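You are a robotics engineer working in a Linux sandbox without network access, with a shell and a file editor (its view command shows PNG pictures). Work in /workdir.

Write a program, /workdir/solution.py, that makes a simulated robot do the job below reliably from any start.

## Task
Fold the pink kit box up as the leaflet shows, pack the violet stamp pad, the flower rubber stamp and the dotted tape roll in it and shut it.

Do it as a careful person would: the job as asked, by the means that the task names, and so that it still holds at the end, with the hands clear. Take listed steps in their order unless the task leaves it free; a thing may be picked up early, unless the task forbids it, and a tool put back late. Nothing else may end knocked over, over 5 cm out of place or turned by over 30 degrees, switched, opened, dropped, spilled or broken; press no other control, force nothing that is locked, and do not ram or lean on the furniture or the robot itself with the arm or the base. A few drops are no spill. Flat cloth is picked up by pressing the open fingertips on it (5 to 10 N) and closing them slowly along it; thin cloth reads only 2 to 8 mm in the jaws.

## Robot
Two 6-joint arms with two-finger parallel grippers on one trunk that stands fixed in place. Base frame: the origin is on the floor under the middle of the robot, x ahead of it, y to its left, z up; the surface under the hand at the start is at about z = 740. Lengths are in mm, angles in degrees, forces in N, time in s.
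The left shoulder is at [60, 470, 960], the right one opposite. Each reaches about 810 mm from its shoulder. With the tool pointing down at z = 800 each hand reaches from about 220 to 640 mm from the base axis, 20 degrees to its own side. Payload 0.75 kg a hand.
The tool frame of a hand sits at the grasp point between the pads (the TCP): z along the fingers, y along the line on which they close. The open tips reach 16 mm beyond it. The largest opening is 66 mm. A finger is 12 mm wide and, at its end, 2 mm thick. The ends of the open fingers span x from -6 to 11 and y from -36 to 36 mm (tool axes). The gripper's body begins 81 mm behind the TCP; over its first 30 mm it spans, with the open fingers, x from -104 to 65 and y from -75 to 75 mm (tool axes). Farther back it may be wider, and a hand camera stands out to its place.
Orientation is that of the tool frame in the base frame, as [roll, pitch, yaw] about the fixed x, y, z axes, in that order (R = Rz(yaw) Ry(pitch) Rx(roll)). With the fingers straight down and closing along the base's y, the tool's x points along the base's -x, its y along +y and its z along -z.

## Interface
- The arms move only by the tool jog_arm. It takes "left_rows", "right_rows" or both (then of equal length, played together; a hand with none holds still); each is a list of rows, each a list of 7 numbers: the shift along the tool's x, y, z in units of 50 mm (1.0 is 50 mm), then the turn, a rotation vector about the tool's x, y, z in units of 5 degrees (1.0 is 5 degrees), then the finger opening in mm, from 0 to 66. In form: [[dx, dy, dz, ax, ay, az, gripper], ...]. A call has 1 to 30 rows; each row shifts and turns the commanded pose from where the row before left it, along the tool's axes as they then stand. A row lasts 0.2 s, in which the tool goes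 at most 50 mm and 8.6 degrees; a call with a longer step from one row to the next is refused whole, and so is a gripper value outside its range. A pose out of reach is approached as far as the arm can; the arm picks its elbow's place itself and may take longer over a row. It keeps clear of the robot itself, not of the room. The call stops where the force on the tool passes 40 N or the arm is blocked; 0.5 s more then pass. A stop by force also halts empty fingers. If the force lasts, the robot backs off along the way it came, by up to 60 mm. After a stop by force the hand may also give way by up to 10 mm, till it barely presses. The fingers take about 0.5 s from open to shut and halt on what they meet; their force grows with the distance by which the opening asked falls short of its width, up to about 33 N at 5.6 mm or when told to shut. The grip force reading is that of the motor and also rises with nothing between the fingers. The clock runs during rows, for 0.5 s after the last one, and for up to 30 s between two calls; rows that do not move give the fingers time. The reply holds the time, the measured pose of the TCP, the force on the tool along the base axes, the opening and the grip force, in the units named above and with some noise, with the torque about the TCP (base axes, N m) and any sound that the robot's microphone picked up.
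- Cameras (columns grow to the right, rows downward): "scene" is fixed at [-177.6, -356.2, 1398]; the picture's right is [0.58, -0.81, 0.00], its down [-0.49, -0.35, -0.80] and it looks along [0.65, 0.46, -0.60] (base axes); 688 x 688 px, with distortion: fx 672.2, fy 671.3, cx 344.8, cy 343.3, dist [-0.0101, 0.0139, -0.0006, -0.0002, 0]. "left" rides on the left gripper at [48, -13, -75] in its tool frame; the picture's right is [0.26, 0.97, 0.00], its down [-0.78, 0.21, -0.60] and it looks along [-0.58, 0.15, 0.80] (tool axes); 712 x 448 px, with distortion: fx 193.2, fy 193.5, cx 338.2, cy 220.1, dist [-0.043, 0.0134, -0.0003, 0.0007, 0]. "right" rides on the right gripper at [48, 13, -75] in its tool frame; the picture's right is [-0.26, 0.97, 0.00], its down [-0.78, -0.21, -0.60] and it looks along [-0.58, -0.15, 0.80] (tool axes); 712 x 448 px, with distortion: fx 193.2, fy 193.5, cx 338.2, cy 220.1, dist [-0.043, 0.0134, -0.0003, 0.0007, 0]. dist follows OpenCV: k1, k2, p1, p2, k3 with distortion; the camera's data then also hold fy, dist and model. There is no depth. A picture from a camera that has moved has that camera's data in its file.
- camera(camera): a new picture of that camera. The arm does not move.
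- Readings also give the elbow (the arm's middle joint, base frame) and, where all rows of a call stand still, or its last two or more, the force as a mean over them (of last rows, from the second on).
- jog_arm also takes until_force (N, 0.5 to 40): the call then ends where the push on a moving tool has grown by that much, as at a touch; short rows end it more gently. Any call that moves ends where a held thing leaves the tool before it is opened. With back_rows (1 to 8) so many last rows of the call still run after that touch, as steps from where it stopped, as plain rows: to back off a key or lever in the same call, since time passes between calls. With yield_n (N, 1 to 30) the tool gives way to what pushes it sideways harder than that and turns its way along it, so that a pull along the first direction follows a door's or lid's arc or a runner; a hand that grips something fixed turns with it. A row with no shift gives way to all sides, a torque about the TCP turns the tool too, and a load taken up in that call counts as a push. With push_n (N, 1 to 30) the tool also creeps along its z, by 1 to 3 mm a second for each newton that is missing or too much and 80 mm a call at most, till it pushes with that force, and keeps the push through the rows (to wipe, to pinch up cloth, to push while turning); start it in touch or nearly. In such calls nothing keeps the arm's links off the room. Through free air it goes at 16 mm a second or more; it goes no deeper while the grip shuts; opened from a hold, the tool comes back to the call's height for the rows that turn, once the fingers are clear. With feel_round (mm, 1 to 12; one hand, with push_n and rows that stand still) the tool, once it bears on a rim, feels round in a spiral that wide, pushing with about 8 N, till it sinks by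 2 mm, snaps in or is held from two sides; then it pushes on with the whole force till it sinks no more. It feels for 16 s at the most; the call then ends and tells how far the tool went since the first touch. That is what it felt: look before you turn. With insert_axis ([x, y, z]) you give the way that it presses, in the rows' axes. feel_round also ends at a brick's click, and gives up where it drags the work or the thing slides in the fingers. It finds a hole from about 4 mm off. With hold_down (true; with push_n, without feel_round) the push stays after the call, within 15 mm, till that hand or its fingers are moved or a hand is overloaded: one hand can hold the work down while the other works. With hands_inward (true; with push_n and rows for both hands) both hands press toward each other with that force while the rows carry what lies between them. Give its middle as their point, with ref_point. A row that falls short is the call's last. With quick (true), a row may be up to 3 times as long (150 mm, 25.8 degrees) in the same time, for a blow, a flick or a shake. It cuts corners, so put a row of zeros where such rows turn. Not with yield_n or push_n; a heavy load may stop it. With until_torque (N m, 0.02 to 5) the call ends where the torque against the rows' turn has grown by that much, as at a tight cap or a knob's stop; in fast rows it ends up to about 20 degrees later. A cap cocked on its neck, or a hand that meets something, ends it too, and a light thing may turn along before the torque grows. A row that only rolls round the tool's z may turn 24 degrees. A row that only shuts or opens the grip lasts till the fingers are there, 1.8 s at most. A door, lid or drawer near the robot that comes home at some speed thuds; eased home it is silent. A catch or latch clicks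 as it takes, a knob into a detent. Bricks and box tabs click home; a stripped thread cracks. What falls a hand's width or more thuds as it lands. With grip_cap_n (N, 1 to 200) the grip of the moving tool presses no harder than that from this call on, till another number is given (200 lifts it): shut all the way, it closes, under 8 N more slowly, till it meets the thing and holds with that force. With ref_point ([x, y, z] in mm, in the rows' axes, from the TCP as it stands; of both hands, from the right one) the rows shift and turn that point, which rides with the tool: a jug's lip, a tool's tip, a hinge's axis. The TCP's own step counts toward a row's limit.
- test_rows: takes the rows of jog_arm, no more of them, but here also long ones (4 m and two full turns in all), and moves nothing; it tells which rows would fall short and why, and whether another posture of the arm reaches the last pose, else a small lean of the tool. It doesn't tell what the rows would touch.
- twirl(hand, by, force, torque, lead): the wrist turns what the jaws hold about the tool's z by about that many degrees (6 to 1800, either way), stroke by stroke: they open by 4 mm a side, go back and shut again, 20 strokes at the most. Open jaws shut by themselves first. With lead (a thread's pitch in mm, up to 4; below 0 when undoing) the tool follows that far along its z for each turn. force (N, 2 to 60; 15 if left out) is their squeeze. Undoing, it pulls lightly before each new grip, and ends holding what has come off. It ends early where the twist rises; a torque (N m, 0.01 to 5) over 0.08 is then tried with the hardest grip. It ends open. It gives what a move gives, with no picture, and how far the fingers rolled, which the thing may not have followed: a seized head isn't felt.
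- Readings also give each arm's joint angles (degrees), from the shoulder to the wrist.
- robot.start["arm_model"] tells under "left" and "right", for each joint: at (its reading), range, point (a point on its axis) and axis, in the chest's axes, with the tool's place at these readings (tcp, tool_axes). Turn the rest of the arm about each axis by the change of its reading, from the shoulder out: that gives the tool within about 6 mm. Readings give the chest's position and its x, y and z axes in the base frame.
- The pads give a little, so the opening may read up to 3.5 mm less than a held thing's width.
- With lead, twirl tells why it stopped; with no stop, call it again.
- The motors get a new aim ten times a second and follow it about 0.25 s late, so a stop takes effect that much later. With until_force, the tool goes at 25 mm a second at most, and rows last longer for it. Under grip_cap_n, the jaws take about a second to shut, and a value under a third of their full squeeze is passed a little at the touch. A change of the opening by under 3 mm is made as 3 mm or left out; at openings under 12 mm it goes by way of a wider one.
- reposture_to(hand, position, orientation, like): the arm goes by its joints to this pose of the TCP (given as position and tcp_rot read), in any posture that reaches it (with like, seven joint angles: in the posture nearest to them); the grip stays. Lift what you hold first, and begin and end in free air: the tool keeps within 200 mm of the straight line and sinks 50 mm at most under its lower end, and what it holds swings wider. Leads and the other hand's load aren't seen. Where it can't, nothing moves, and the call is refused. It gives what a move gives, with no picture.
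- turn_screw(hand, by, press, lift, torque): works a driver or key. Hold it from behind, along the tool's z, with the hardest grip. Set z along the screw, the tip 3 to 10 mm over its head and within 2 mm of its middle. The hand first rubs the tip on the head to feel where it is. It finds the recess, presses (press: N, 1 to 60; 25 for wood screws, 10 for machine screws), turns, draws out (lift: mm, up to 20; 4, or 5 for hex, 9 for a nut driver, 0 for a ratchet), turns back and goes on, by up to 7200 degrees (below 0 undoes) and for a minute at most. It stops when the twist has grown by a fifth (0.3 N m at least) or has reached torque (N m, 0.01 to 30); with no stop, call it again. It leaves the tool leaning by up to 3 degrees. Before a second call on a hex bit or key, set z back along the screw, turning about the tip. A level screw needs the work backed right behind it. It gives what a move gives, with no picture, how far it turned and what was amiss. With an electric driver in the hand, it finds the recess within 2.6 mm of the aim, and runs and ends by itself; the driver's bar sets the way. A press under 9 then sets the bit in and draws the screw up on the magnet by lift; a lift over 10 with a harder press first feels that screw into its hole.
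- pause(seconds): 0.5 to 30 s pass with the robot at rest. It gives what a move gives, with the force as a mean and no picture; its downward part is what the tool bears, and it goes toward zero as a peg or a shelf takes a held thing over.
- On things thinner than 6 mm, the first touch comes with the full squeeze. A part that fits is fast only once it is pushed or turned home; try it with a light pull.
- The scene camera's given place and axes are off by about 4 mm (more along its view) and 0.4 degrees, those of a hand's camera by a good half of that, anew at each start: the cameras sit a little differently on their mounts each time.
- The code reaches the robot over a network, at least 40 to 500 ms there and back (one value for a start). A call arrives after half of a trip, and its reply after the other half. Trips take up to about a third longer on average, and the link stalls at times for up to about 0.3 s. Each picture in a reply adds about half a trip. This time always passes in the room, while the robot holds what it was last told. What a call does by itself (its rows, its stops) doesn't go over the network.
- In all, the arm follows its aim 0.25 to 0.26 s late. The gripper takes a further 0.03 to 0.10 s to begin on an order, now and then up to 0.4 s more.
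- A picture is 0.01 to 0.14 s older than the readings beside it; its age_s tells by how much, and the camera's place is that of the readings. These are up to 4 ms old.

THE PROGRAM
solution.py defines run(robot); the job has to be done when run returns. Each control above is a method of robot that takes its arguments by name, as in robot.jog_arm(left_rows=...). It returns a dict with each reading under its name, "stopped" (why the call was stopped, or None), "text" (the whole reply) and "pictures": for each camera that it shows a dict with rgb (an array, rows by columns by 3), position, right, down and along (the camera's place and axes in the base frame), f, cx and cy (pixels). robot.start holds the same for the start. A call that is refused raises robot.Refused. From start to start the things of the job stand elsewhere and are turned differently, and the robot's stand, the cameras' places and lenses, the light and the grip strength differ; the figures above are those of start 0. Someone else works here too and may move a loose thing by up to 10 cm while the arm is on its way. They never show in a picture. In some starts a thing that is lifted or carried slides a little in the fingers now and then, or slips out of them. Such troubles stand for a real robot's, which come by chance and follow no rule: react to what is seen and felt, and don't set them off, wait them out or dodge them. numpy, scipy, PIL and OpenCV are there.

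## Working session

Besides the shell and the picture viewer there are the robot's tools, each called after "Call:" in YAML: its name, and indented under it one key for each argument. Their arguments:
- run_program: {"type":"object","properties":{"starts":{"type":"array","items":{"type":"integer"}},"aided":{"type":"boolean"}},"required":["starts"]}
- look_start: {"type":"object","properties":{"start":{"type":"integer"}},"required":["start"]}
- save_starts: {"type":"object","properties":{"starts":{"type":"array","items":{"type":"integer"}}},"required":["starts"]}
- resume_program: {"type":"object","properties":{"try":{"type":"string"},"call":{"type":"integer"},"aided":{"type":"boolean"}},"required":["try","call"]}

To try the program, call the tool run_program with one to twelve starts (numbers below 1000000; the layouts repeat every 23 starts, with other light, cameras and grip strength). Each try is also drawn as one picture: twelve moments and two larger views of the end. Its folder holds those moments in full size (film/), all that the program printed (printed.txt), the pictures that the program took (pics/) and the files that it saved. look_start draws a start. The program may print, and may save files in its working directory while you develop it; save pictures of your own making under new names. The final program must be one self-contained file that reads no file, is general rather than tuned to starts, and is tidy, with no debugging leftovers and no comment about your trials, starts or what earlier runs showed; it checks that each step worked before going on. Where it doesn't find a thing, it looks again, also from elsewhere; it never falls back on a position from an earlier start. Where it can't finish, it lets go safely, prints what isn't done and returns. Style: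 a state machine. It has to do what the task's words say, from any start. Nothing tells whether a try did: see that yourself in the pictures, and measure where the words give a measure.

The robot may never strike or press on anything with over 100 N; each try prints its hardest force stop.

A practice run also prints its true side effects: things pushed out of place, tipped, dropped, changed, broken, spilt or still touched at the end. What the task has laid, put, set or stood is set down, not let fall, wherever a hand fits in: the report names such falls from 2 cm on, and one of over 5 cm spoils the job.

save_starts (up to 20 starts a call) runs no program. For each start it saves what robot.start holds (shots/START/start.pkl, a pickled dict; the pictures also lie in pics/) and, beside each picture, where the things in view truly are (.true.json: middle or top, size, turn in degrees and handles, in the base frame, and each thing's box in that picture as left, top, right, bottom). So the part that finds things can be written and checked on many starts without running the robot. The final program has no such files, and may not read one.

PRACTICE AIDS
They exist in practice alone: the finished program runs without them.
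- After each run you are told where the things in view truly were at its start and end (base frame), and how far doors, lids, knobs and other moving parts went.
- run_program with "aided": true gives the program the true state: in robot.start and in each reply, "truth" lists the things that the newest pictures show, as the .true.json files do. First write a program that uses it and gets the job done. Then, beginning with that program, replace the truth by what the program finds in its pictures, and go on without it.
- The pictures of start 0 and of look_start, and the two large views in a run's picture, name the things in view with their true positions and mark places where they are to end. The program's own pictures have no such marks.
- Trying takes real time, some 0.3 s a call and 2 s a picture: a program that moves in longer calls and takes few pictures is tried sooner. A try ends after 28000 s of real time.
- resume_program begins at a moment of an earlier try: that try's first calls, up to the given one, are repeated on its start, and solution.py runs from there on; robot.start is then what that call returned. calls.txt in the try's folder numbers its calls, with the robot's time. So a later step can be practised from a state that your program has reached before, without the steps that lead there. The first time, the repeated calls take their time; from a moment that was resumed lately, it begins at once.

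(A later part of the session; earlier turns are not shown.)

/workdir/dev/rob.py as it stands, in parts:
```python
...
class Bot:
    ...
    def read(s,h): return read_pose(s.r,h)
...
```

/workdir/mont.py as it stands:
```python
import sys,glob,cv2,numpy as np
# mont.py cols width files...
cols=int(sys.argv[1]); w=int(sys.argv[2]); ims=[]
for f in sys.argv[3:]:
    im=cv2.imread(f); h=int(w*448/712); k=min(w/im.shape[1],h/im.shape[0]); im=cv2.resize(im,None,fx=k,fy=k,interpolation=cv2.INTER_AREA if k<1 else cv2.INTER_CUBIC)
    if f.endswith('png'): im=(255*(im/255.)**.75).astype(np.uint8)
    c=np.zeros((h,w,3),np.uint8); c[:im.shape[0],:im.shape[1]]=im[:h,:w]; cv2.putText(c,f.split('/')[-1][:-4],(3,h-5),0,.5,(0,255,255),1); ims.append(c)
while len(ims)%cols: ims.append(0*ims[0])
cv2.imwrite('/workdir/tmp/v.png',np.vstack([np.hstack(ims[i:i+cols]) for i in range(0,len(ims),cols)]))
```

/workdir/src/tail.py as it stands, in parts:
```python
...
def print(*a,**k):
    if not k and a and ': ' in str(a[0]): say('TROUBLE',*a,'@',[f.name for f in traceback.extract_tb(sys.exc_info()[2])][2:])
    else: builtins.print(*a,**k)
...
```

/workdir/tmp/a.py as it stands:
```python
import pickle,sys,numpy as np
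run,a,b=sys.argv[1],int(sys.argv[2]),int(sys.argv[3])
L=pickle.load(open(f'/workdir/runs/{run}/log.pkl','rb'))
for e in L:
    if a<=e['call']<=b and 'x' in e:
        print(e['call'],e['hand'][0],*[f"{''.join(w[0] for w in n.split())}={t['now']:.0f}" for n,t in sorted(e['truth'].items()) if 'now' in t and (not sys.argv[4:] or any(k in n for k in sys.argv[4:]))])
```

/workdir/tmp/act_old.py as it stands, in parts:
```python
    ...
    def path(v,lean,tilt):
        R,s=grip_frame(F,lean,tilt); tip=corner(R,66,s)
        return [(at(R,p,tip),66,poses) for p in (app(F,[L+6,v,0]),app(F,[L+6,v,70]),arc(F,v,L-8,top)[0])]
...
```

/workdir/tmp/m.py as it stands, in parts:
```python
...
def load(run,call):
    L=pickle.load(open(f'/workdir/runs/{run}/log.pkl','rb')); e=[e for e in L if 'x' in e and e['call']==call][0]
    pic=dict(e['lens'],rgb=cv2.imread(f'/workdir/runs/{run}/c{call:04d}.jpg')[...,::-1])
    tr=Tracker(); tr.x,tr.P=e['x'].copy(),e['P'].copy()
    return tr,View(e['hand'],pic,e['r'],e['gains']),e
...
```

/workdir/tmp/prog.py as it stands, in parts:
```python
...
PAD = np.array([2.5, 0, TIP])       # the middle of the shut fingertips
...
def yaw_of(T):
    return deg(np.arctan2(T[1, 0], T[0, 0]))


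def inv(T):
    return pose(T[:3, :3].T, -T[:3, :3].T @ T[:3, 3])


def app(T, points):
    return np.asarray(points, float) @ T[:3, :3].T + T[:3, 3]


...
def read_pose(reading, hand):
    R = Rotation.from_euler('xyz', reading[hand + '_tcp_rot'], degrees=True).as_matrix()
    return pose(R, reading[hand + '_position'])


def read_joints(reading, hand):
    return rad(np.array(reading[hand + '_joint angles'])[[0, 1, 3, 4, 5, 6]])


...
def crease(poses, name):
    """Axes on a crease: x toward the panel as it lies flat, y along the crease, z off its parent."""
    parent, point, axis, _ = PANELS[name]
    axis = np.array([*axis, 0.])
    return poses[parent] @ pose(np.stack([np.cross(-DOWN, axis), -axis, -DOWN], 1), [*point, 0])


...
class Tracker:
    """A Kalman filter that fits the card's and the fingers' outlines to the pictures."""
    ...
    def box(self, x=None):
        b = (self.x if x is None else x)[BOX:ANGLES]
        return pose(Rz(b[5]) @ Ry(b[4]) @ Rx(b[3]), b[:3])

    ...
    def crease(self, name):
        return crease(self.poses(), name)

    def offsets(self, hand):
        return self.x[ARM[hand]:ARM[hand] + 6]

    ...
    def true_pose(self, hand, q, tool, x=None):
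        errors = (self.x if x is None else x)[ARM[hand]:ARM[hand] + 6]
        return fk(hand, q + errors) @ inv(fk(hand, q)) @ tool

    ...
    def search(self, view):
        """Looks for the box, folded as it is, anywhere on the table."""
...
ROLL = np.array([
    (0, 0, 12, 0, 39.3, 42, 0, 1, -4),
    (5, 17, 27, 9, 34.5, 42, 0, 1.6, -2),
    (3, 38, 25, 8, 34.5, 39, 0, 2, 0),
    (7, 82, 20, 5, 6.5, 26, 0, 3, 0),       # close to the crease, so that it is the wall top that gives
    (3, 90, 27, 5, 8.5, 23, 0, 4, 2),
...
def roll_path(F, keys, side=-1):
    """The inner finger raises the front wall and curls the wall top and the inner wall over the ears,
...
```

```bash
cd /workdir; python3 - <<'E'
import pickle,sys,glob
import numpy as np
for run,a,b in (('055_start8',457,470),('055_start9',498,515),('055_start16',0,0),('055_start10',0,0),('055_start12',0,0)):
    L=pickle.load(open(f'runs/{run}/log.pkl','rb'))
    R={e['call']:e['r'] for e in L if 'r' in e and 'x' not in e}
    if not a:
        c=[c for c,r in R.items() if 'click' in r['text']][0]; a,b=c-3,c+4
    print(run)
    for c,r in R.items():
        if a<=c<=b: print(c,round(r['time'],1),r['right_position'],r['right_tcp_rot'],r['right_gripper_width'],r['right_gripper_force'],np.round(r['right_ft_force']),r['right_joint angles'][4:], 'L',np.round(r['left_position']), 'SHORT' if 'out of reach' in r['text'] else '', 'STOP' if r['stopped'] else '', 'click' if 'click' in r['text'] else '')
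E
```

```text
055_start8
457 1136.5 [405.1, -111.9, 772.5] [179.3, 0.0, 178.0] 24.8 2.9 [-3. -3. -0.] [0.7, 55.4, 47.4] L [315. -29. 771.]  STOP 
458 1137.4 [405.4, -112.0, 772.0] [179.2, -0.5, 177.7] 25.2 3.8 [-10.  -8.   8.] [1.2, 55.8, 47.3] L [315. -29. 770.]   
459 1141.2 [404.7, -116.9, 772.1] [179.1, -0.3, 177.5] 17.7 22.2 [ 9.  9. -8.] [1.1, 54.9, 47.2] L [314. -30. 770.]   
460 1143.9 [404.5, -121.2, 771.1] [179.6, -0.8, 177.6] 8.2 27.2 [-4. -5. 13.] [1.1, 55.3, 46.7] L [314. -30. 770.]   
461 1146.4 [403.2, -121.6, 760.1] [179.8, -1.1, 177.9] 9.2 8.2 [ 6.  6. 12.] [1.2, 54.4, 46.4] L [314. -30. 770.]   click
462 1148.0 [402.5, -121.2, 759.9] [179.7, -1.3, 177.9] 25.8 0.1 [-0. -0. -0.] [1.4, 54.4, 46.3] L [314. -30. 770.] SHORT  
463 1148.9 [402.2, -122.3, 758.6] [177.3, 0.9, 177.9] 26.2 1.3 [7. 8. 0.] [1.6, 49.0, 46.0] L [314. -30. 770.]   
464 1150.7 [392.1, -130.1, 801.8] [179.0, -0.9, 178.1] 26.2 1.1 [ 0.  2. -7.] [1.7, 56.4, 46.0] L [314. -30. 770.]   
465 1151.8 [391.2, -131.7, 828.3] [179.1, -0.9, 178.3] 25.8 0.0 [-0.  1. -5.] [1.5, 59.9, 46.0] L [314. -30. 770.]   
466 1157.2 [266.7, -414.4, 994.0] [178.1, 0.4, -159.5] 25.8 0.0 [6. 3. 2.] [2.0, 78.1, -7.8] L [314. -30. 770.]   
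467 1158.3 [266.4, -414.6, 993.9] [178.1, 0.4, -159.5] 25.8 0.1 [4. 2. 0.] [2.0, 78.1, -7.8] L [316. -34. 775.]   
468 1159.6 [266.2, -414.6, 993.8] [178.1, 0.4, -159.5] 25.8 0.0 [4. 2. 0.] [2.0, 78.1, -7.8] L [316. -36. 776.]   
469 1161.4 [266.3, -414.8, 993.8] [178.1, 0.3, -159.5] 25.8 0.0 [5. 2. 1.] [2.0, 78.1, -7.8] L [314. -32. 824.]   
470 1162.7 [266.2, -414.9, 993.7] [178.1, 0.3, -159.5] 25.8 0.2 [5. 2. 0.] [2.0, 78.1, -7.8] L [312. -31. 852.]   
055_start9
498 1209.5 [396.8, -112.9, 771.8] [179.0, 1.2, 176.5] 24.4 2.9 [2. 2. 0.] [-0.3, 52.7, 50.4] L [305. -28. 766.]  STOP 
499 1210.4 [397.0, -112.9, 771.3] [178.6, 0.8, 176.0] 24.8 3.9 [-1. -1. 10.] [0.4, 52.6, 50.3] L [305. -28. 766.]   
500 1214.8 [395.0, -122.2, 772.3] [178.8, 0.5, 176.2] 8.4 21.1 [ 1.  2. -6.] [0.6, 52.0, 49.3] L [304. -28. 766.]   
501 1217.2 [395.0, -122.1, 771.8] [178.8, 0.5, 176.2] 8.4 20.7 [-5. -6. 18.] [0.6, 52.0, 49.3] L [304. -28. 766.]   
502 1219.7 [394.7, -121.7, 770.8] [178.8, 0.4, 176.2] 8.4 20.3 [ 0. -1. 26.] [0.6, 52.0, 49.3] L [304. -28. 766.]   
503 1221.7 [395.1, -121.8, 771.0] [178.8, 0.5, 176.2] 26.4 0.1 [0. 0. 0.] [0.5, 51.9, 49.3] L [304. -28. 766.] SHORT  
504 1222.7 [390.8, -126.1, 759.1] [176.7, 2.2, 176.1] 26.4 0.1 [4. 3. 5.] [0.6, 45.3, 49.3] L [304. -28. 766.]   
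505 1224.5 [381.6, -130.6, 803.9] [177.6, 1.2, 176.3] 26.8 0.6 [ 4.  6. -6.] [0.8, 51.7, 49.4] L [304. -28. 766.]   
506 1225.6 [378.5, -126.1, 803.0] [177.0, 1.5, 176.3] 8.8 33.1 [2. 4. 6.] [1.1, 50.9, 49.8] L [302. -30. 766.]   click
507 1226.8 [380.7, -124.2, 802.9] [179.7, -0.6, 176.6] 8.4 32.9 [-7. -2.  3.] [0.9, 56.4, 49.7] L [303. -30. 766.]   
508 1227.8 [381.5, -124.2, 802.1] [179.8, -0.7, 176.6] 8.4 33.1 [-8. -3.  3.] [0.9, 56.5, 49.7] L [303. -30. 766.]   
509 1228.8 [381.9, -124.2, 801.4] [179.7, -0.7, 176.6] 8.4 33.2 [-7. -4.  4.] [0.9, 56.4, 49.7] L [303. -30. 766.]   
510 1229.7 [382.8, -124.2, 800.0] [179.7, -0.6, 176.5] 8.4 33.3 [-9. -5.  6.] [0.9, 56.2, 49.7] L [303. -30. 766.]   
511 1230.7 [383.0, -124.1, 800.0] [179.7, -0.6, 176.5] 8.4 33.1 [-11.  -6.  10.] [0.9, 56.2, 49.7] L [303. -30. 766.]   
512 1231.6 [383.0, -124.0, 799.9] [179.7, -0.6, 176.5] 8.4 32.6 [-11.  -6.  13.] [0.9, 56.2, 49.6] L [303. -30. 766.]   
513 1232.5 [383.1, -123.9, 799.9] [179.6, -0.6, 176.5] 8.4 32.5 [-10.  -4.  16.] [0.9, 56.2, 49.6] L [303. -30. 766.]   
514 1233.7 [382.8, -124.1, 800.2] [179.1, -0.2, 176.6] 8.4 32.8 [ 8. 12. -0.] [0.9, 55.2, 49.5] L [303. -30. 766.]   
515 1235.6 [383.0, -124.3, 800.2] [179.2, -0.1, 176.6] 28.4 0.1 [ 0. -0. -0.] [0.8, 55.1, 49.6] L [303. -30. 766.]   
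055_start16
455 1130.5 [395.1, -115.6, 768.1] [-176.8, 2.9, -177.6] 22.4 23.5 [-11. -11.   8.] [-5.2, 54.6, 49.0] L [306. -32. 768.]   
456 1134.3 [394.3, -122.1, 769.0] [-176.8, 2.9, -177.6] 8.4 28.0 [ 7. 10. -6.] [-5.3, 53.9, 48.7] L [306. -32. 768.]   
457 1136.4 [394.3, -122.3, 768.8] [-176.9, 2.9, -177.3] 8.4 27.9 [ 0.  1. 14.] [-5.2, 53.7, 48.3] L [306. -32. 768.]   
458 1138.9 [392.4, -122.4, 757.4] [-176.9, 2.3, -177.6] 9.1 8.5 [ 1.  3. 14.] [-4.8, 52.8, 48.3] L [306. -32. 768.]   click
459 1140.4 [393.5, -128.7, 758.2] [-176.1, 2.1, -177.8] 25.9 0.0 [ 2.  1. -2.] [-5.2, 53.3, 48.5] L [306. -32. 768.]   
460 1141.3 [397.4, -124.2, 767.0] [-176.9, 3.0, -177.8] 25.9 0.0 [-1.  0. -4.] [-5.3, 53.4, 48.5] L [306. -32. 768.]   
461 1143.1 [397.7, -126.0, 824.5] [-176.4, 3.0, -178.2] 25.9 0.1 [ 0.  0. -5.] [-5.3, 61.3, 48.3] L [306. -32. 768.]   
462 1144.3 [397.6, -126.7, 849.5] [-176.5, 3.4, -178.5] 25.9 0.1 [ 0.  0. -5.] [-5.3, 64.3, 48.3] L [306. -32. 768.]   
055_start10
455 1156.9 [391.7, -116.8, 767.5] [-179.4, 0.9, 178.8] 24.8 6.8 [5. 8. 2.] [-1.3, 53.4, 49.2] L [304. -24. 765.]   
456 1160.8 [389.1, -126.2, 767.4] [-179.1, 0.5, 178.7] 8.5 16.0 [ 7. 10. -7.] [-1.3, 52.7, 48.7] L [303. -25. 765.]   
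457 1163.0 [388.9, -126.4, 767.2] [-179.0, 0.5, 178.8] 8.5 15.6 [-0.  2. 16.] [-1.2, 52.8, 48.6] L [304. -25. 765.]   
458 1165.5 [389.1, -126.5, 764.9] [-179.2, 0.4, 178.9] 8.5 16.9 [ 1.  3. 25.] [-1.1, 52.3, 48.3] L [304. -25. 765.]   click
459 1167.1 [387.0, -131.9, 759.9] [-178.2, -0.4, 178.7] 25.2 0.1 [-2. -1.  3.] [-1.1, 53.0, 48.3] L [304. -25. 765.]   
460 1168.0 [390.7, -130.7, 763.1] [-178.6, 0.1, 178.7] 25.5 0.0 [ 0.  1. -5.] [-1.3, 52.9, 48.3] L [303. -25. 765.]   
461 1169.8 [392.4, -131.2, 820.5] [-178.3, 0.3, 178.6] 25.5 0.1 [ 0.  0. -5.] [-1.5, 60.6, 48.3] L [303. -25. 765.]   
462 1171.0 [392.4, -131.3, 844.9] [-178.3, 0.3, 178.5] 25.5 0.0 [ 1.  1. -5.] [-1.5, 63.9, 48.3] L [303. -25. 765.]   
055_start12
429 1129.9 [387.4, -120.0, 767.2] [-178.8, 2.6, 179.7] 14.2 13.6 [-1.  3. 16.] [-3.4, 51.4, 50.5] L [306. -31. 766.]   
430 1133.7 [387.9, -122.3, 767.9] [-178.2, 2.5, 179.8] 8.4 20.6 [ 2.  7. -7.] [-3.9, 52.1, 50.5] L [307. -31. 766.]   
431 1135.9 [388.1, -122.3, 767.2] [-178.3, 2.5, 179.8] 8.4 19.6 [-5. -2. 18.] [-3.7, 52.0, 50.3] L [307. -31. 766.]   
432 1138.6 [387.3, -122.2, 757.9] [-178.5, 2.3, 179.7] 9.1 9.6 [-2.  2. 16.] [-3.5, 50.8, 50.4] L [307. -31. 766.]   click
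433 1140.2 [387.8, -129.8, 758.5] [-177.4, 1.7, 179.4] 25.5 0.1 [0. 1. 3.] [-3.8, 51.9, 50.3] L [307. -31. 766.]   
434 1141.2 [392.5, -125.6, 764.5] [-178.3, 2.8, 179.6] 26.0 0.1 [ 2.  3. -5.] [-4.1, 51.4, 50.3] L [307. -31. 766.]   
435 1143.1 [393.4, -127.0, 821.4] [-177.8, 2.8, 179.1] 26.0 0.1 [-0.  0. -5.] [-4.1, 59.3, 50.3] L [307. -31. 766.]   
436 1144.3 [393.9, -126.9, 846.2] [-177.8, 2.9, 178.9] 26.0 0.1 [-0.  1. -4.] [-4.1, 62.8, 50.3] L [307. -31. 766.]   
```

```bash
cd /workdir; ls runs/055_start15/v04*.jpg | tr '\n' ' '; python3 mont.py 2 900 runs/055_start15/v0407.jpg runs/055_start15/v0413.jpg runs/055_start15/v0433.jpg runs/055_start15/v0442.jpg; cat runs/055_start15/dev.txt | sed -n '1,12p;36,60p'
```

```text
runs/055_start15/v0404.jpg runs/055_start15/v0407.jpg runs/055_start15/v0413.jpg runs/055_start15/v0433.jpg runs/055_start15/v0436.jpg runs/055_start15/v0442.jpg runs/055_start15/v0461.jpg runs/055_start15/v0464.jpg runs/055_start15/v0470.jpg 0 == survey 0
40  insp [471, 165, 2] (465.0, 154.0, 1.0)
40 == place the blank 95
42  item? stamp pad 0.27 [ 379. -141.   36.] 17 ([375.0, -139.0, 748.0], -142.0, 0)
57  moved stamp pad right [ 508. -328.]
86 fit left 0.68
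86  insp [389, 107, 0] (388.0, 104.0, -2.0)
86 == fold the right side 174
90  insp [389, 108, -1]  rs 0/0.0
108  pry
113  insp [381, 109, 0]  rs 14/11.9
142  sweep 135
377  insp [395, -64, -3]  lfe 84/87.4 ls 86/81.5
377 == fold the front 959
381  insp [395, -63, -3]  wt -2/-0.0
399  pry
404  insp [395, -57, -3]  wt 12/13.0
413 fit right 0.69
419 STOP stopped in row 3 (right hand): the force on the tool passed its limit 
419 TROUBLE fold the front: a move was stopped @ ['fold_front', 'lock_front', 'follow', 'follow', 'play', 'play']
429 == fold the front 1068
433  insp [391, -60, -4]  fw 55/51.8
436 fit left 0.6
442 fit right 0.61
448 STOP stopped in row 3 (right hand): the force on the tool passed its limit 
448 TROUBLE fold the front: a move was stopped @ ['fold_front', 'lock_front', 'follow', 'follow', 'play', 'play']
457 == fold the front 1133
461 fit right 0.65
461 fit right 0.41
461  insp [382, -60, -3]  fw 66/52.1
464 fit left 0.52
470 fit right 0.18
470 TROUBLE fold the front: the box is not where it was @ ['fold_front', 'roll_front', 'see']
```

View /workdir/tmp/v.png

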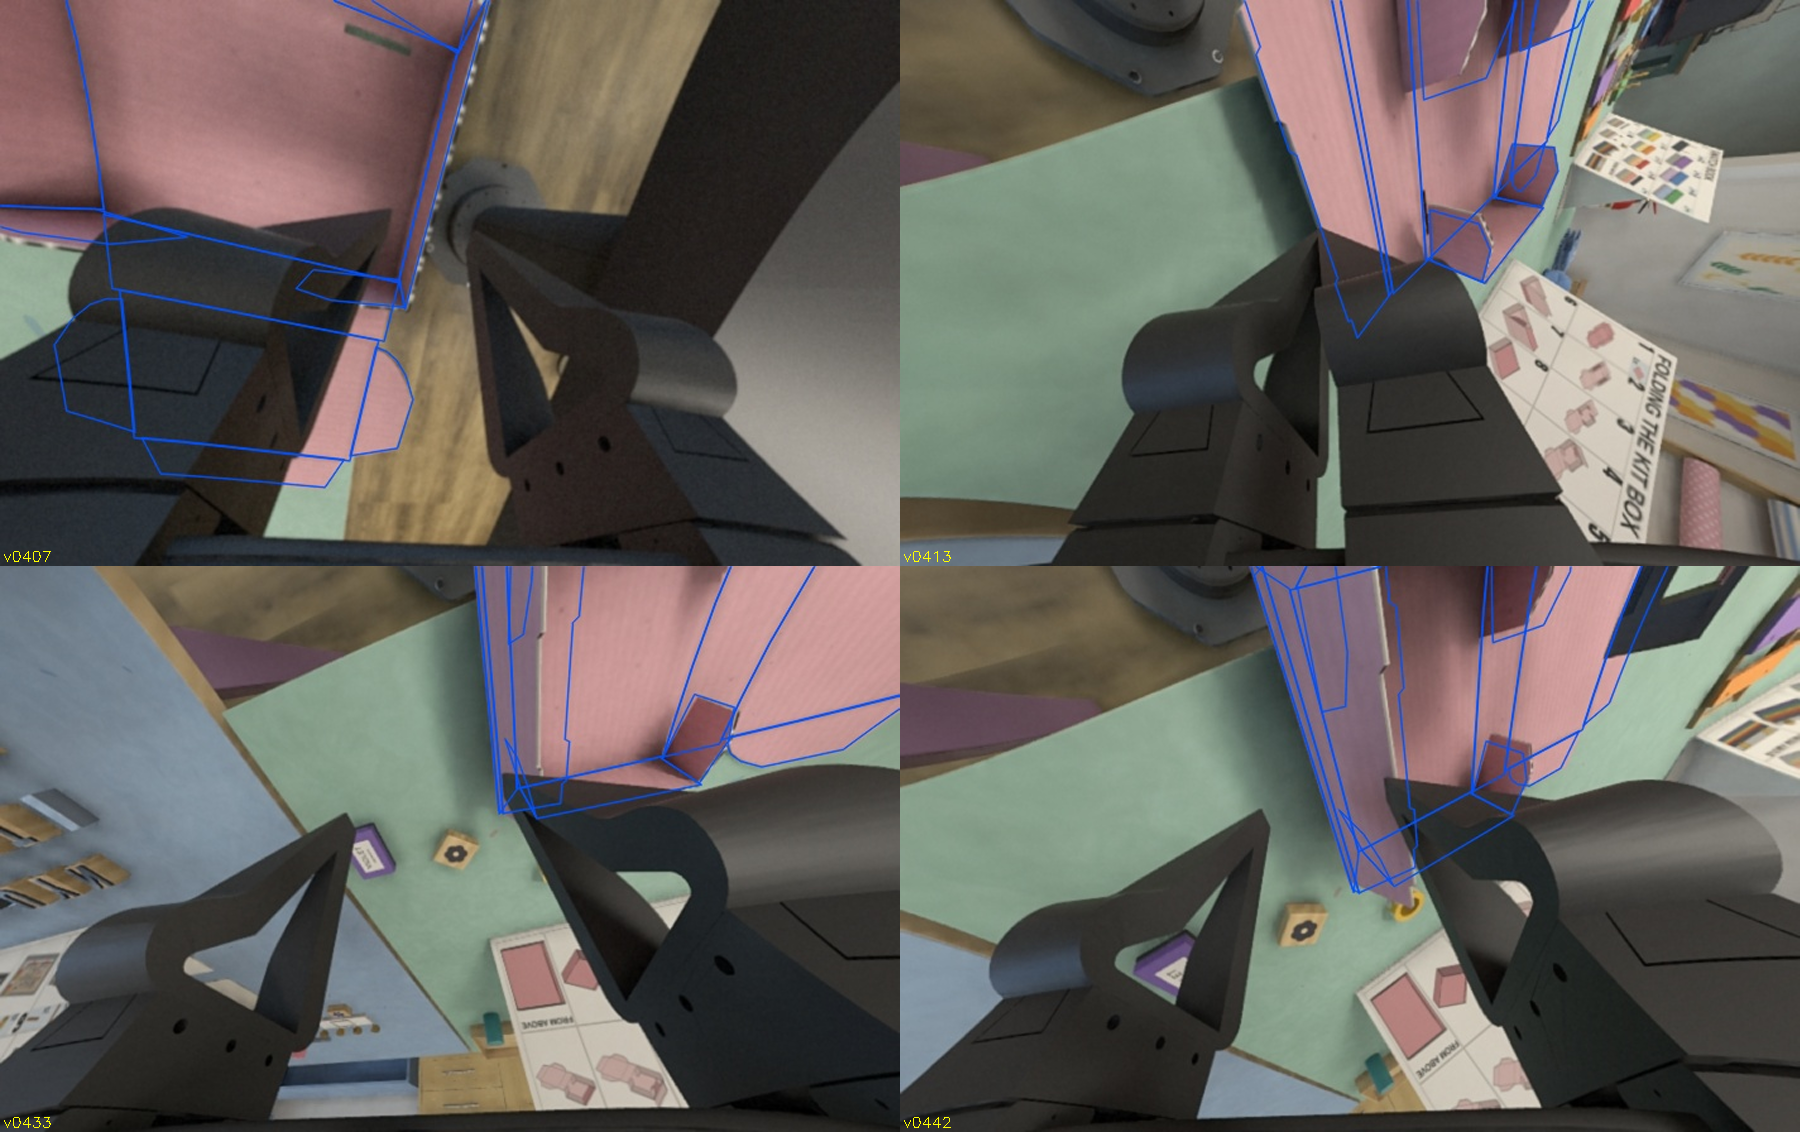

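```bash
cd /workdir; cat > tmp/roll.py <<'E'
import pickle,sys,glob
sys.path.insert(0,'/workdir/tmp')
import numpy as np
from prog import *
import re
for run in sys.argv[1:]:
    L=pickle.load(open(f'/workdir/runs/{run}/log.pkl','rb'))
    txt=open(f'/workdir/runs/{run}/dev.txt').read()
    c0=int(re.search(r'(\d+) == fold the front',txt).group(1))
    R={e['call']:e['r'] for e in L if 'r' in e and 'x' not in e}
    # first call after c0 with right grip ~42
    c=[c for c,r in R.items() if c>c0+20 and 39<r['right_gripper_width']<45 and r['left_gripper_width']<5][0]
    ups=[e for e in L if 'x' in e]
    nxt=[e for e in ups if e['call']>c][0]
    tr=Tracker(); tr.x=nxt['x'].copy()
    F=tr.crease('front wall')
    print(run,'offs',np.round(deg(tr.offsets('right')),1),'box',np.round(tr.box()[:3,3]),round(yaw_of(tr.box()),1))
    for k in range(c-2,c+4):
        if k in R:
            r=R[k]; T=tr.true_pose('right',read_joints(r,'right'),read_pose(r,'right')); p=app(inv(F)@T,PAD); z=(inv(F)@T)[:3,2]
            print('  ',k,np.round(p,1),'lean',round(deg(np.arctan2(-z[0],-z[2])),1),'g',r['right_gripper_width'],r['right_gripper_force'],np.round(r['right_ft_force']))
E
python3 tmp/roll.py 055_start15 055_start11 055_start16 055_start10 055_start12; python3 - <<'E'
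import sys; sys.path.insert(0,'/workdir/tmp')
from prog import *
P=roll_path(np.eye(4),ROLL)
print(len(P))
for i in (0,8,15,18,24,27,29,31,35,38,42,50,58,59,65): print(i,np.round(app(P[i][0],PAD),1),P[i][1])
E
```

```text
055_start15 offs [ 2.2  0.3  1.  -4.1 -3.2 -4.1] box [393. -62. 741.] -3.5
   414 [114.8   0.5  -0.6] lean 41.9 g 0.0 20.6 [-5. -2.  5.]
   415 [-7.9  0.6 63.5] lean 20.3 g 0.0 21.3 [ 9.  4. -2.]
   416 [-12.3   6.7  37.7] lean 14.4 g 41.7 0.0 [-6. -8.  9.]
   417 [-15.8   7.1  37.3] lean 10.8 g 34.7 0.0 [-11. -13.  20.]
   418 [-19.7   7.   39.5] lean 2.2 g 27.3 7.7 [-3. -1. 28.]
   419 [-19.3   7.3  39.3] lean 2.0 g 35.1 0.2 [3. 5. 2.]
66
0 [101.7   0.    0.4] 0.0
8 [57.1  0.  66.5] 0.0
15 [ 7.2  0.  60.7] 0.0
18 [-4.   0.  62.1] 0.0
24 [-18.5   0.   60.5] 0.0
27 [-23.9   0.   57.4] 0.0
29 [-9.9  0.  65.3] 0.0
31 [ 6.2  0.  68.8] 0.0
35 [10.6  0.  72.4] 46.0
38 [-8.7  0.  62.4] 48.0
42 [-14.    0.   51.7] 48.0
50 [-17.3   0.   44.3] 46.0
58 [-18.3   0.   36.6] 44.0
59 [-18.4   0.   34.7] 42.714285714285715
65 [-15.9   0.   24.1] 35.0Traceback (most recent call last):
  File "/workdir/tmp/roll.py", line 14, in <module>
    nxt=[e for e in ups if e['call']>c][0]
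        ~~~~~~~~~~~~~~~~~~~~~~~~~~~~~~~^^^
IndexError: list index out of range
```

```bash
cd /workdir; python3 tmp/roll.py 055_start16 055_start10 055_start12 055_start14 055_start8; python3 tmp/a.py 055_start15 400 445 "front,wall top,inner,side"; sed -n 1,80p src/1_geometry.py
```

```text
055_start16 offs [-1.7 -0.4  0.2  5.4 -0.3  1.9] box [398. -55. 741.] -4.0
   450 [1.127e+02 2.000e-01 1.000e-01] lean 42.1 g 0.0 26.0 [-5. -2.  4.]
   451 [-9.1 -2.9 62.4] lean 20.2 g 0.0 25.9 [ 7.  5. -3.]
   452 [-15.3  -1.2  32.3] lean 13.6 g 43.0 0.3 [-4. -7.  5.]
   453 [-17.4  -1.1  25.8] lean 10.0 g 34.6 0.7 [-4. -4.  7.]
   454 [-11.8  -1.4  12.2] lean 0.3 g 22.4 23.6 [-2. -3.  2.]
   455 [-11.9  -1.1  12.3] lean 0.2 g 22.4 23.5 [-11. -11.   8.]
055_start10 offs [-0.4  0.  -0.5  0.9 -0.2  0.6] box [400. -58. 741.] -2.6
   451 [113.7  -2.8   0.4] lean 42.1 g 0.0 24.4 [-4. -2.  4.]
   452 [-8.3 -4.4 61.9] lean 19.8 g 0.0 24.6 [ 8.  4. -3.]
   453 [-16.   -4.5  32.8] lean 13.8 g 42.9 0.3 [-5. -4.  4.]
   454 [-17.1  -4.6  23.9] lean 10.1 g 34.8 1.3 [-5. -5.  6.]
   455 [-15.1  -5.1  11.1] lean 0.4 g 24.8 6.8 [5. 8. 2.]
   456 [-5.5 -7.4 10.9] lean 0.1 g 8.5 16.0 [ 7. 10. -7.]
055_start12 offs [-1.6 -0.2 -0.2  3.9  1.  -0.3] box [396. -58. 741.] -4.4
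   423 [113.   -1.5  -0.6] lean 41.7 g 0.0 14.5 [-4. -2.  5.]
   424 [-8.4 -2.7 63.3] lean 20.3 g 0.0 14.0 [ 7.  6. -4.]
   425 [-16.1  -0.8  34.6] lean 14.3 g 42.0 0.2 [-6. -7.  8.]
   426 [-17.   -0.3  25.9] lean 10.5 g 36.9 0.8 [-3. -4.  8.]
   427 [-15.   -2.3  10.7] lean 0.6 g 25.6 2.2 [ 6.  9. -1.]
   428 [-7.8 -6.2 11.7] lean 0.6 g 17.9 19.5 [ 5. 10. -5.]
055_start14 offs [-1.   0.1 -0.3  1.   2.6  1.7] box [399. -62. 741.] -1.2
   438 [113.1  -1.1   0.3] lean 42.1 g 0.0 25.8 [-4. -2.  5.]
   439 [-7.9 -2.5 63. ] lean 19.8 g 0.0 25.6 [ 9.  5. -2.]
   440 [-15.1  -1.3  32.8] lean 14.0 g 42.2 0.3 [-5. -7.  6.]
   441 [-15.4  -1.5  23.8] lean 9.9 g 36.5 0.7 [-5. -5.  6.]
   442 [-12.7  -2.5  13.1] lean -0.1 g 24.3 4.8 [4. 6. 2.]
   443 [-4.2 -2.9 13.9] lean -0.0 g 8.6 19.5 [ 2.  5. -4.]
055_start8 offs [ 0.7  0.4 -0.5 -0.9  0.1  1.2] box [408. -56. 741.] -1.5
   453 [106.1  -7.2   0. ] lean 42.1 g 0.0 23.9 [-5. -3.  5.]
   454 [-17.9  -9.   61.7] lean 20.0 g 0.0 24.1 [ 8.  4. -2.]
   455 [-22.1  -7.9  33.2] lean 14.0 g 42.5 0.0 [-7. -7.  6.]
   456 [-24.1  -6.6  26.3] lean 10.3 g 36.7 0.6 [-5. -5.  6.]
   457 [-19.5  -6.1  12.9] lean 0.2 g 24.8 2.9 [-3. -3. -0.]
   458 [-19.4  -6.   12.4] lean 0.3 g 25.2 3.8 [-10.  -8.   8.]
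404 r
404 r
407 l
413 r
433 r
433 r
436 l
442 r
"""Folds the pink kit box, packs the stamp pad, the stamp and the tape roll in it and shuts it.

A hinged model of the card is tracked with the hand cameras, together with the errors of the arms'
joints. Card springs back, so each panel is bent past its place and then measured. The job is a state
machine (STATES, at the end): a state checks its own result, and after trouble the hands let go, the
box is found again and the state is tried anew. Lengths are in mm, forces in N, angles in degrees
(joints and the tracker's state in radians).
"""
import re
from collections import Counter
from itertools import product

import cv2
import numpy as np
from numpy import degrees as deg, radians as rad
from numpy.linalg import norm
from scipy.ndimage import distance_transform_edt, map_coordinates
from scipy.spatial.transform import Rotation


class Trouble(Exception):
    """A step has not worked."""


# ---------------------------------------------------------------- poses and arms

HANDS = ('left', 'right')
OTHER = {'left': 'right', 'right': 'left'}
ZERO = np.zeros(3)
DOWN = np.array([0, 0, -1.])
TABLE = 740.
TIP = 16.9                          # from the TCP to the fingertips
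PAD = np.array([2.5, 0, TIP])       # the middle of the shut fingertips
UPPER_ARM, FOREARM, WRIST = np.array([59.55, 300.]), 300., 199.7
TOOL_AXES = np.array([[0, 0, 1.], [0, 1, 0], [-1, 0, 0]])


def turn(vector):
    return cv2.Rodrigues(np.asarray(vector, float))[0]


def turn_of(R):
    return Rotation.from_matrix(R).as_rotvec()


def Rx(a):
    return turn([a, 0, 0])


def Ry(a):
    return turn([0, a, 0])


def Rz(a):
    return turn([0, 0, a])


def unit(v):
    return np.asarray(v, float) / (norm(v) + 1e-12)


def pose(R=np.eye(3), p=ZERO):
    T = np.eye(4)
    T[:3, :3], T[:3, 3] = R, p
    return T


def flat_pose(x, y, yaw, z):
    return pose(Rz(rad(yaw)), [x, y, z])


def yaw_of(T):
    return deg(np.arctan2(T[1, 0], T[0, 0]))


def inv(T):
    return pose(T[:3, :3].T, -T[:3, :3].T @ T[:3, 3])


def app(T, points):
```

```bash
cd /workdir; sed -n 140,261p src/1_geometry.py; cat > tmp/roll2.py <<'E'
import pickle,sys,glob,re
import numpy as np
for run in sys.argv[1:]:
    L=pickle.load(open(f'/workdir/runs/{run}/log.pkl','rb'))
    ups=[e for e in L if 'x' in e and e['hand']=='right' and e['r']['left_gripper_width']<5 and e['r']['right_gripper_width']<3 and e['r']['left_position'][2]<790]
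    for e in ups[:1]:
        print(run,e['call'],{''.join(w[0] for w in k.split()):t['now'] for k,t in e['truth'].items() if 'now' in t and ('side' in k or 'front' in k or 'top' in k)})
E
python3 tmp/roll2.py $(cd runs; ls -d 055_*)
```

```text
def ik(hand, T):
    """The joints for a pose, with the elbow up and the wrist bent down; None out of reach."""
    s = -1 if hand == 'left' else 1
    w = T[:3, 3] - T[:3, 2] * WRIST - shoulder(hand)
    out, upper = np.hypot(w[0], w[1]), norm(UPPER_ARM)
    cosine = (upper ** 2 + w @ w - FOREARM ** 2) / (2 * upper * norm(w))
    if abs(cosine) >= 1:
        return None
    rise = np.arctan2(w[2], out) + np.arccos(cosine)
    dip = np.arctan2(upper * np.sin(rise) - w[2], out - upper * np.cos(rise))
    yaw, lift = np.arctan2(w[1], w[0]), np.arctan2(UPPER_ARM[1], UPPER_ARM[0]) - rise
    M = (Rz(yaw) @ Ry(dip)).T @ T[:3, :3] @ TOOL_AXES.T
    return np.array([s * yaw, lift, dip - lift + np.pi / 2, s * np.arctan2(M[1, 0], -M[2, 0]),
                     np.arccos(np.clip(M[0, 0], -1, 1)), s * np.arctan2(M[0, 1], M[0, 2])])


def read_pose(reading, hand):
    R = Rotation.from_euler('xyz', reading[hand + '_tcp_rot'], degrees=True).as_matrix()
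    return pose(R, reading[hand + '_position'])


def read_joints(reading, hand):
    return rad(np.array(reading[hand + '_joint angles'])[[0, 1, 3, 4, 5, 6]])


# ---------------------------------------------------------------- the card

def mirrored(outline):
    return [(-x, y) for x, y in outline[::-1]]


HALF = 1.4                          # half the card's thickness
SIDE = [(91.5, -68.3), (141, -68.3), (141, 68.3), (91.5, 68.3)]
BACK_EAR = [(95, 68.3), (139, 68.3), (139, 105.5), (128.7, 125), (95, 125)]
FRONT_EAR = [(95, -68.3), (95, -128.8), (129, -128.8), (139, -108), (139, -68.3)]
WING = [(87, 127.3), (96, 129.3), (105.3, 135.6), (116, 148.7), (128, 172), (128, 231), (87, 247.5)]
TAB = [(33, -174.8), (35, -177.8), (66, -177.8), (68, -174.8), (86, -174.8), (88.5, -127.3)]
# name: parent, a point and the axis of the crease, outline; as they lie in the flat blank, front at -y
PANELS = {
    'base': (None, None, None, [(-91.5, -71.5), (91.5, -71.5), (91.5, 71.5), (-91.5, 71.5)]),
    'right side': ('base', (91.5, 0), (0, -1), SIDE),
    'left side': ('base', (-91.5, 0), (0, 1), mirrored(SIDE)),
    'right back ear': ('right side', (0, 68.3), (1, 0), BACK_EAR),
    'left back ear': ('left side', (0, 68.3), (1, 0), mirrored(BACK_EAR)),
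    'right front ear': ('right side', (0, -68.3), (-1, 0), FRONT_EAR),
    'left front ear': ('left side', (0, -68.3), (-1, 0), mirrored(FRONT_EAR)),
    'front wall': ('base', (0, -71.5), (-1, 0), [(-92, -120.7), (92, -120.7), (92, -71.5), (-92, -71.5)]),
    'wall top': ('front wall', (0, -120.7), (-1, 0),
                 [(-88.5, -127.3), (88.5, -127.3), (88.5, -120.7), (-88.5, -120.7)]),
    'inner wall': ('wall top', (0, -127.3), (-1, 0), mirrored(TAB) + TAB),
    'back wall': ('base', (0, 71.5), (1, 0), [(-92, 71.5), (92, 71.5), (92, 120.7), (-92, 120.7)]),
    'lid': ('back wall', (0, 120.7), (1, 0), [(-87.8, 120.7), (87.8, 120.7), (87.8, 254.1), (-87.8, 254.1)]),
    'right wing': ('lid', (87, 0), (0, -1), WING),
    'left wing': ('lid', (-87, 0), (0, 1), mirrored(WING)),
    'flap': ('lid', (0, 253.3), (1, 0), [(-82.4, 253.3), (82.4, 253.3), (70.4, 294.3), (-70.4, 294.3)]),
}
NAMES = list(PANELS)
HINGES = NAMES[1:]
DEPTH = {'right side': 49.5, 'left side': 49.5, 'right wing': 41, 'left wing': 41, 'flap': 41, 'wall top': 54.1}
KEEPS = .6                          # the share of a bend that a crease keeps
WALL, LID = 49.2, 133.              # height of the front and back walls, length of the lid


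def panel_poses(box, angles):
    poses = {'base': box}
    for name in HINGES:
        parent, point, axis, _ = PANELS[name]
        R, p = turn(np.array([*axis, 0.]) * rad(angles.get(name, 0))), np.array([*point, 0.])
        poses[name] = poses[parent] @ pose(R, p - R @ p)
    return poses


def crease(poses, name):
    """Axes on a crease: x toward the panel as it lies flat, y along the crease, z off its parent."""
    parent, point, axis, _ = PANELS[name]
    axis = np.array([*axis, 0.])
    return poses[parent] @ pose(np.stack([np.cross(-DOWN, axis), -axis, -DOWN], 1), [*point, 0])


def radial(angle):
    """In a crease's axes: the way along a panel that stands at the angle, and the way it folds."""
    c, s = np.cos(rad(angle)), np.sin(rad(angle))
    return np.array([c, 0, s]), np.array([-s, 0, c])


def lineage(name):
    return [] if name == 'base' else lineage(PANELS[name][0]) + [name]


def subdivided(outline, parts=5):
    a = np.array(outline, float)
    t = np.arange(parts)[None, :, None] / parts
    points = (a[:, None] * (1 - t) + np.roll(a, -1, 0)[:, None] * t).reshape(-1, 2)
    return np.c_[points, np.zeros(len(points))]


RIMS = {name: subdivided(PANELS[name][3]) for name in NAMES}


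def outlines(poses):
    return [app(poses[name], RIMS[name]) for name in NAMES]


def inside(outline, xy):
    a = np.array(outline, float)
    b, x, y = np.roll(a, -1, 0), xy[:, 0:1], xy[:, 1:2]
    with np.errstate(all='ignore'):
        left = x < a[:, 0] + (y - a[:, 1]) * (b[:, 0] - a[:, 0]) / (b[:, 1] - a[:, 1])
    return (((a[:, 1] > y) != (b[:, 1] > y)) & left).sum(1) % 2 == 1


def hidden(poses, eye, points):
    """Whether the rays from the eye through the points meet any panel."""
    met = np.zeros(len(points), bool)
    for name in NAMES:
        back = inv(poses[name])
        e, p = app(back, eye), app(back, points)
        t = e[2] / np.where(np.abs(e[2] - p[:, 2]) < 1e-9, 1e-9, e[2] - p[:, 2])
        met |= (t > 0) & inside(PANELS[name][3], (e + t[:, None] * (p - e))[:, :2])
    return met


055_start10 450 {'ls': 89.9, 'wt': 10.4, 'lfe': 87.6, 'fw': 0.1, 'rfe': 76.5}
055_start11 436 {'ls': 89.1, 'wt': 12.2, 'lfe': 87.4, 'fw': -0.0, 'rfe': 76.5}
055_start12 422 {'ls': 89.8, 'wt': 13.1, 'lfe': 87.5, 'fw': 0.0, 'rfe': 76.6}
055_start14 437 {'ls': 89.9, 'wt': 9.6, 'lfe': 87.4, 'fw': -0.0, 'rfe': 76.4}
055_start15 413 {'ls': 92.0, 'wt': 13.0, 'lfe': 87.2, 'fw': -0.0, 'rfe': 76.0}
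055_start16 449 {'ls': 89.7, 'wt': 7.0, 'lfe': 87.5, 'fw': 0.1, 'rfe': 76.2}
055_start27 422 {'ls': 90.2, 'wt': 12.6, 'lfe': 87.5, 'fw': -0.0, 'rfe': 76.1}
055_start28 439 {'ls': 89.7, 'wt': 5.1, 'lfe': 87.3, 'fw': 0.1, 'rfe': 76.0}
055_start8 452 {'ls': 89.3, 'wt': 12.6, 'lfe': 87.1, 'fw': 0.0, 'rfe': 76.1}
055_start9 493 {'ls': 89.5, 'wt': 6.8, 'lfe': 87.5, 'fw': -0.0, 'rfe': 76.3}
```

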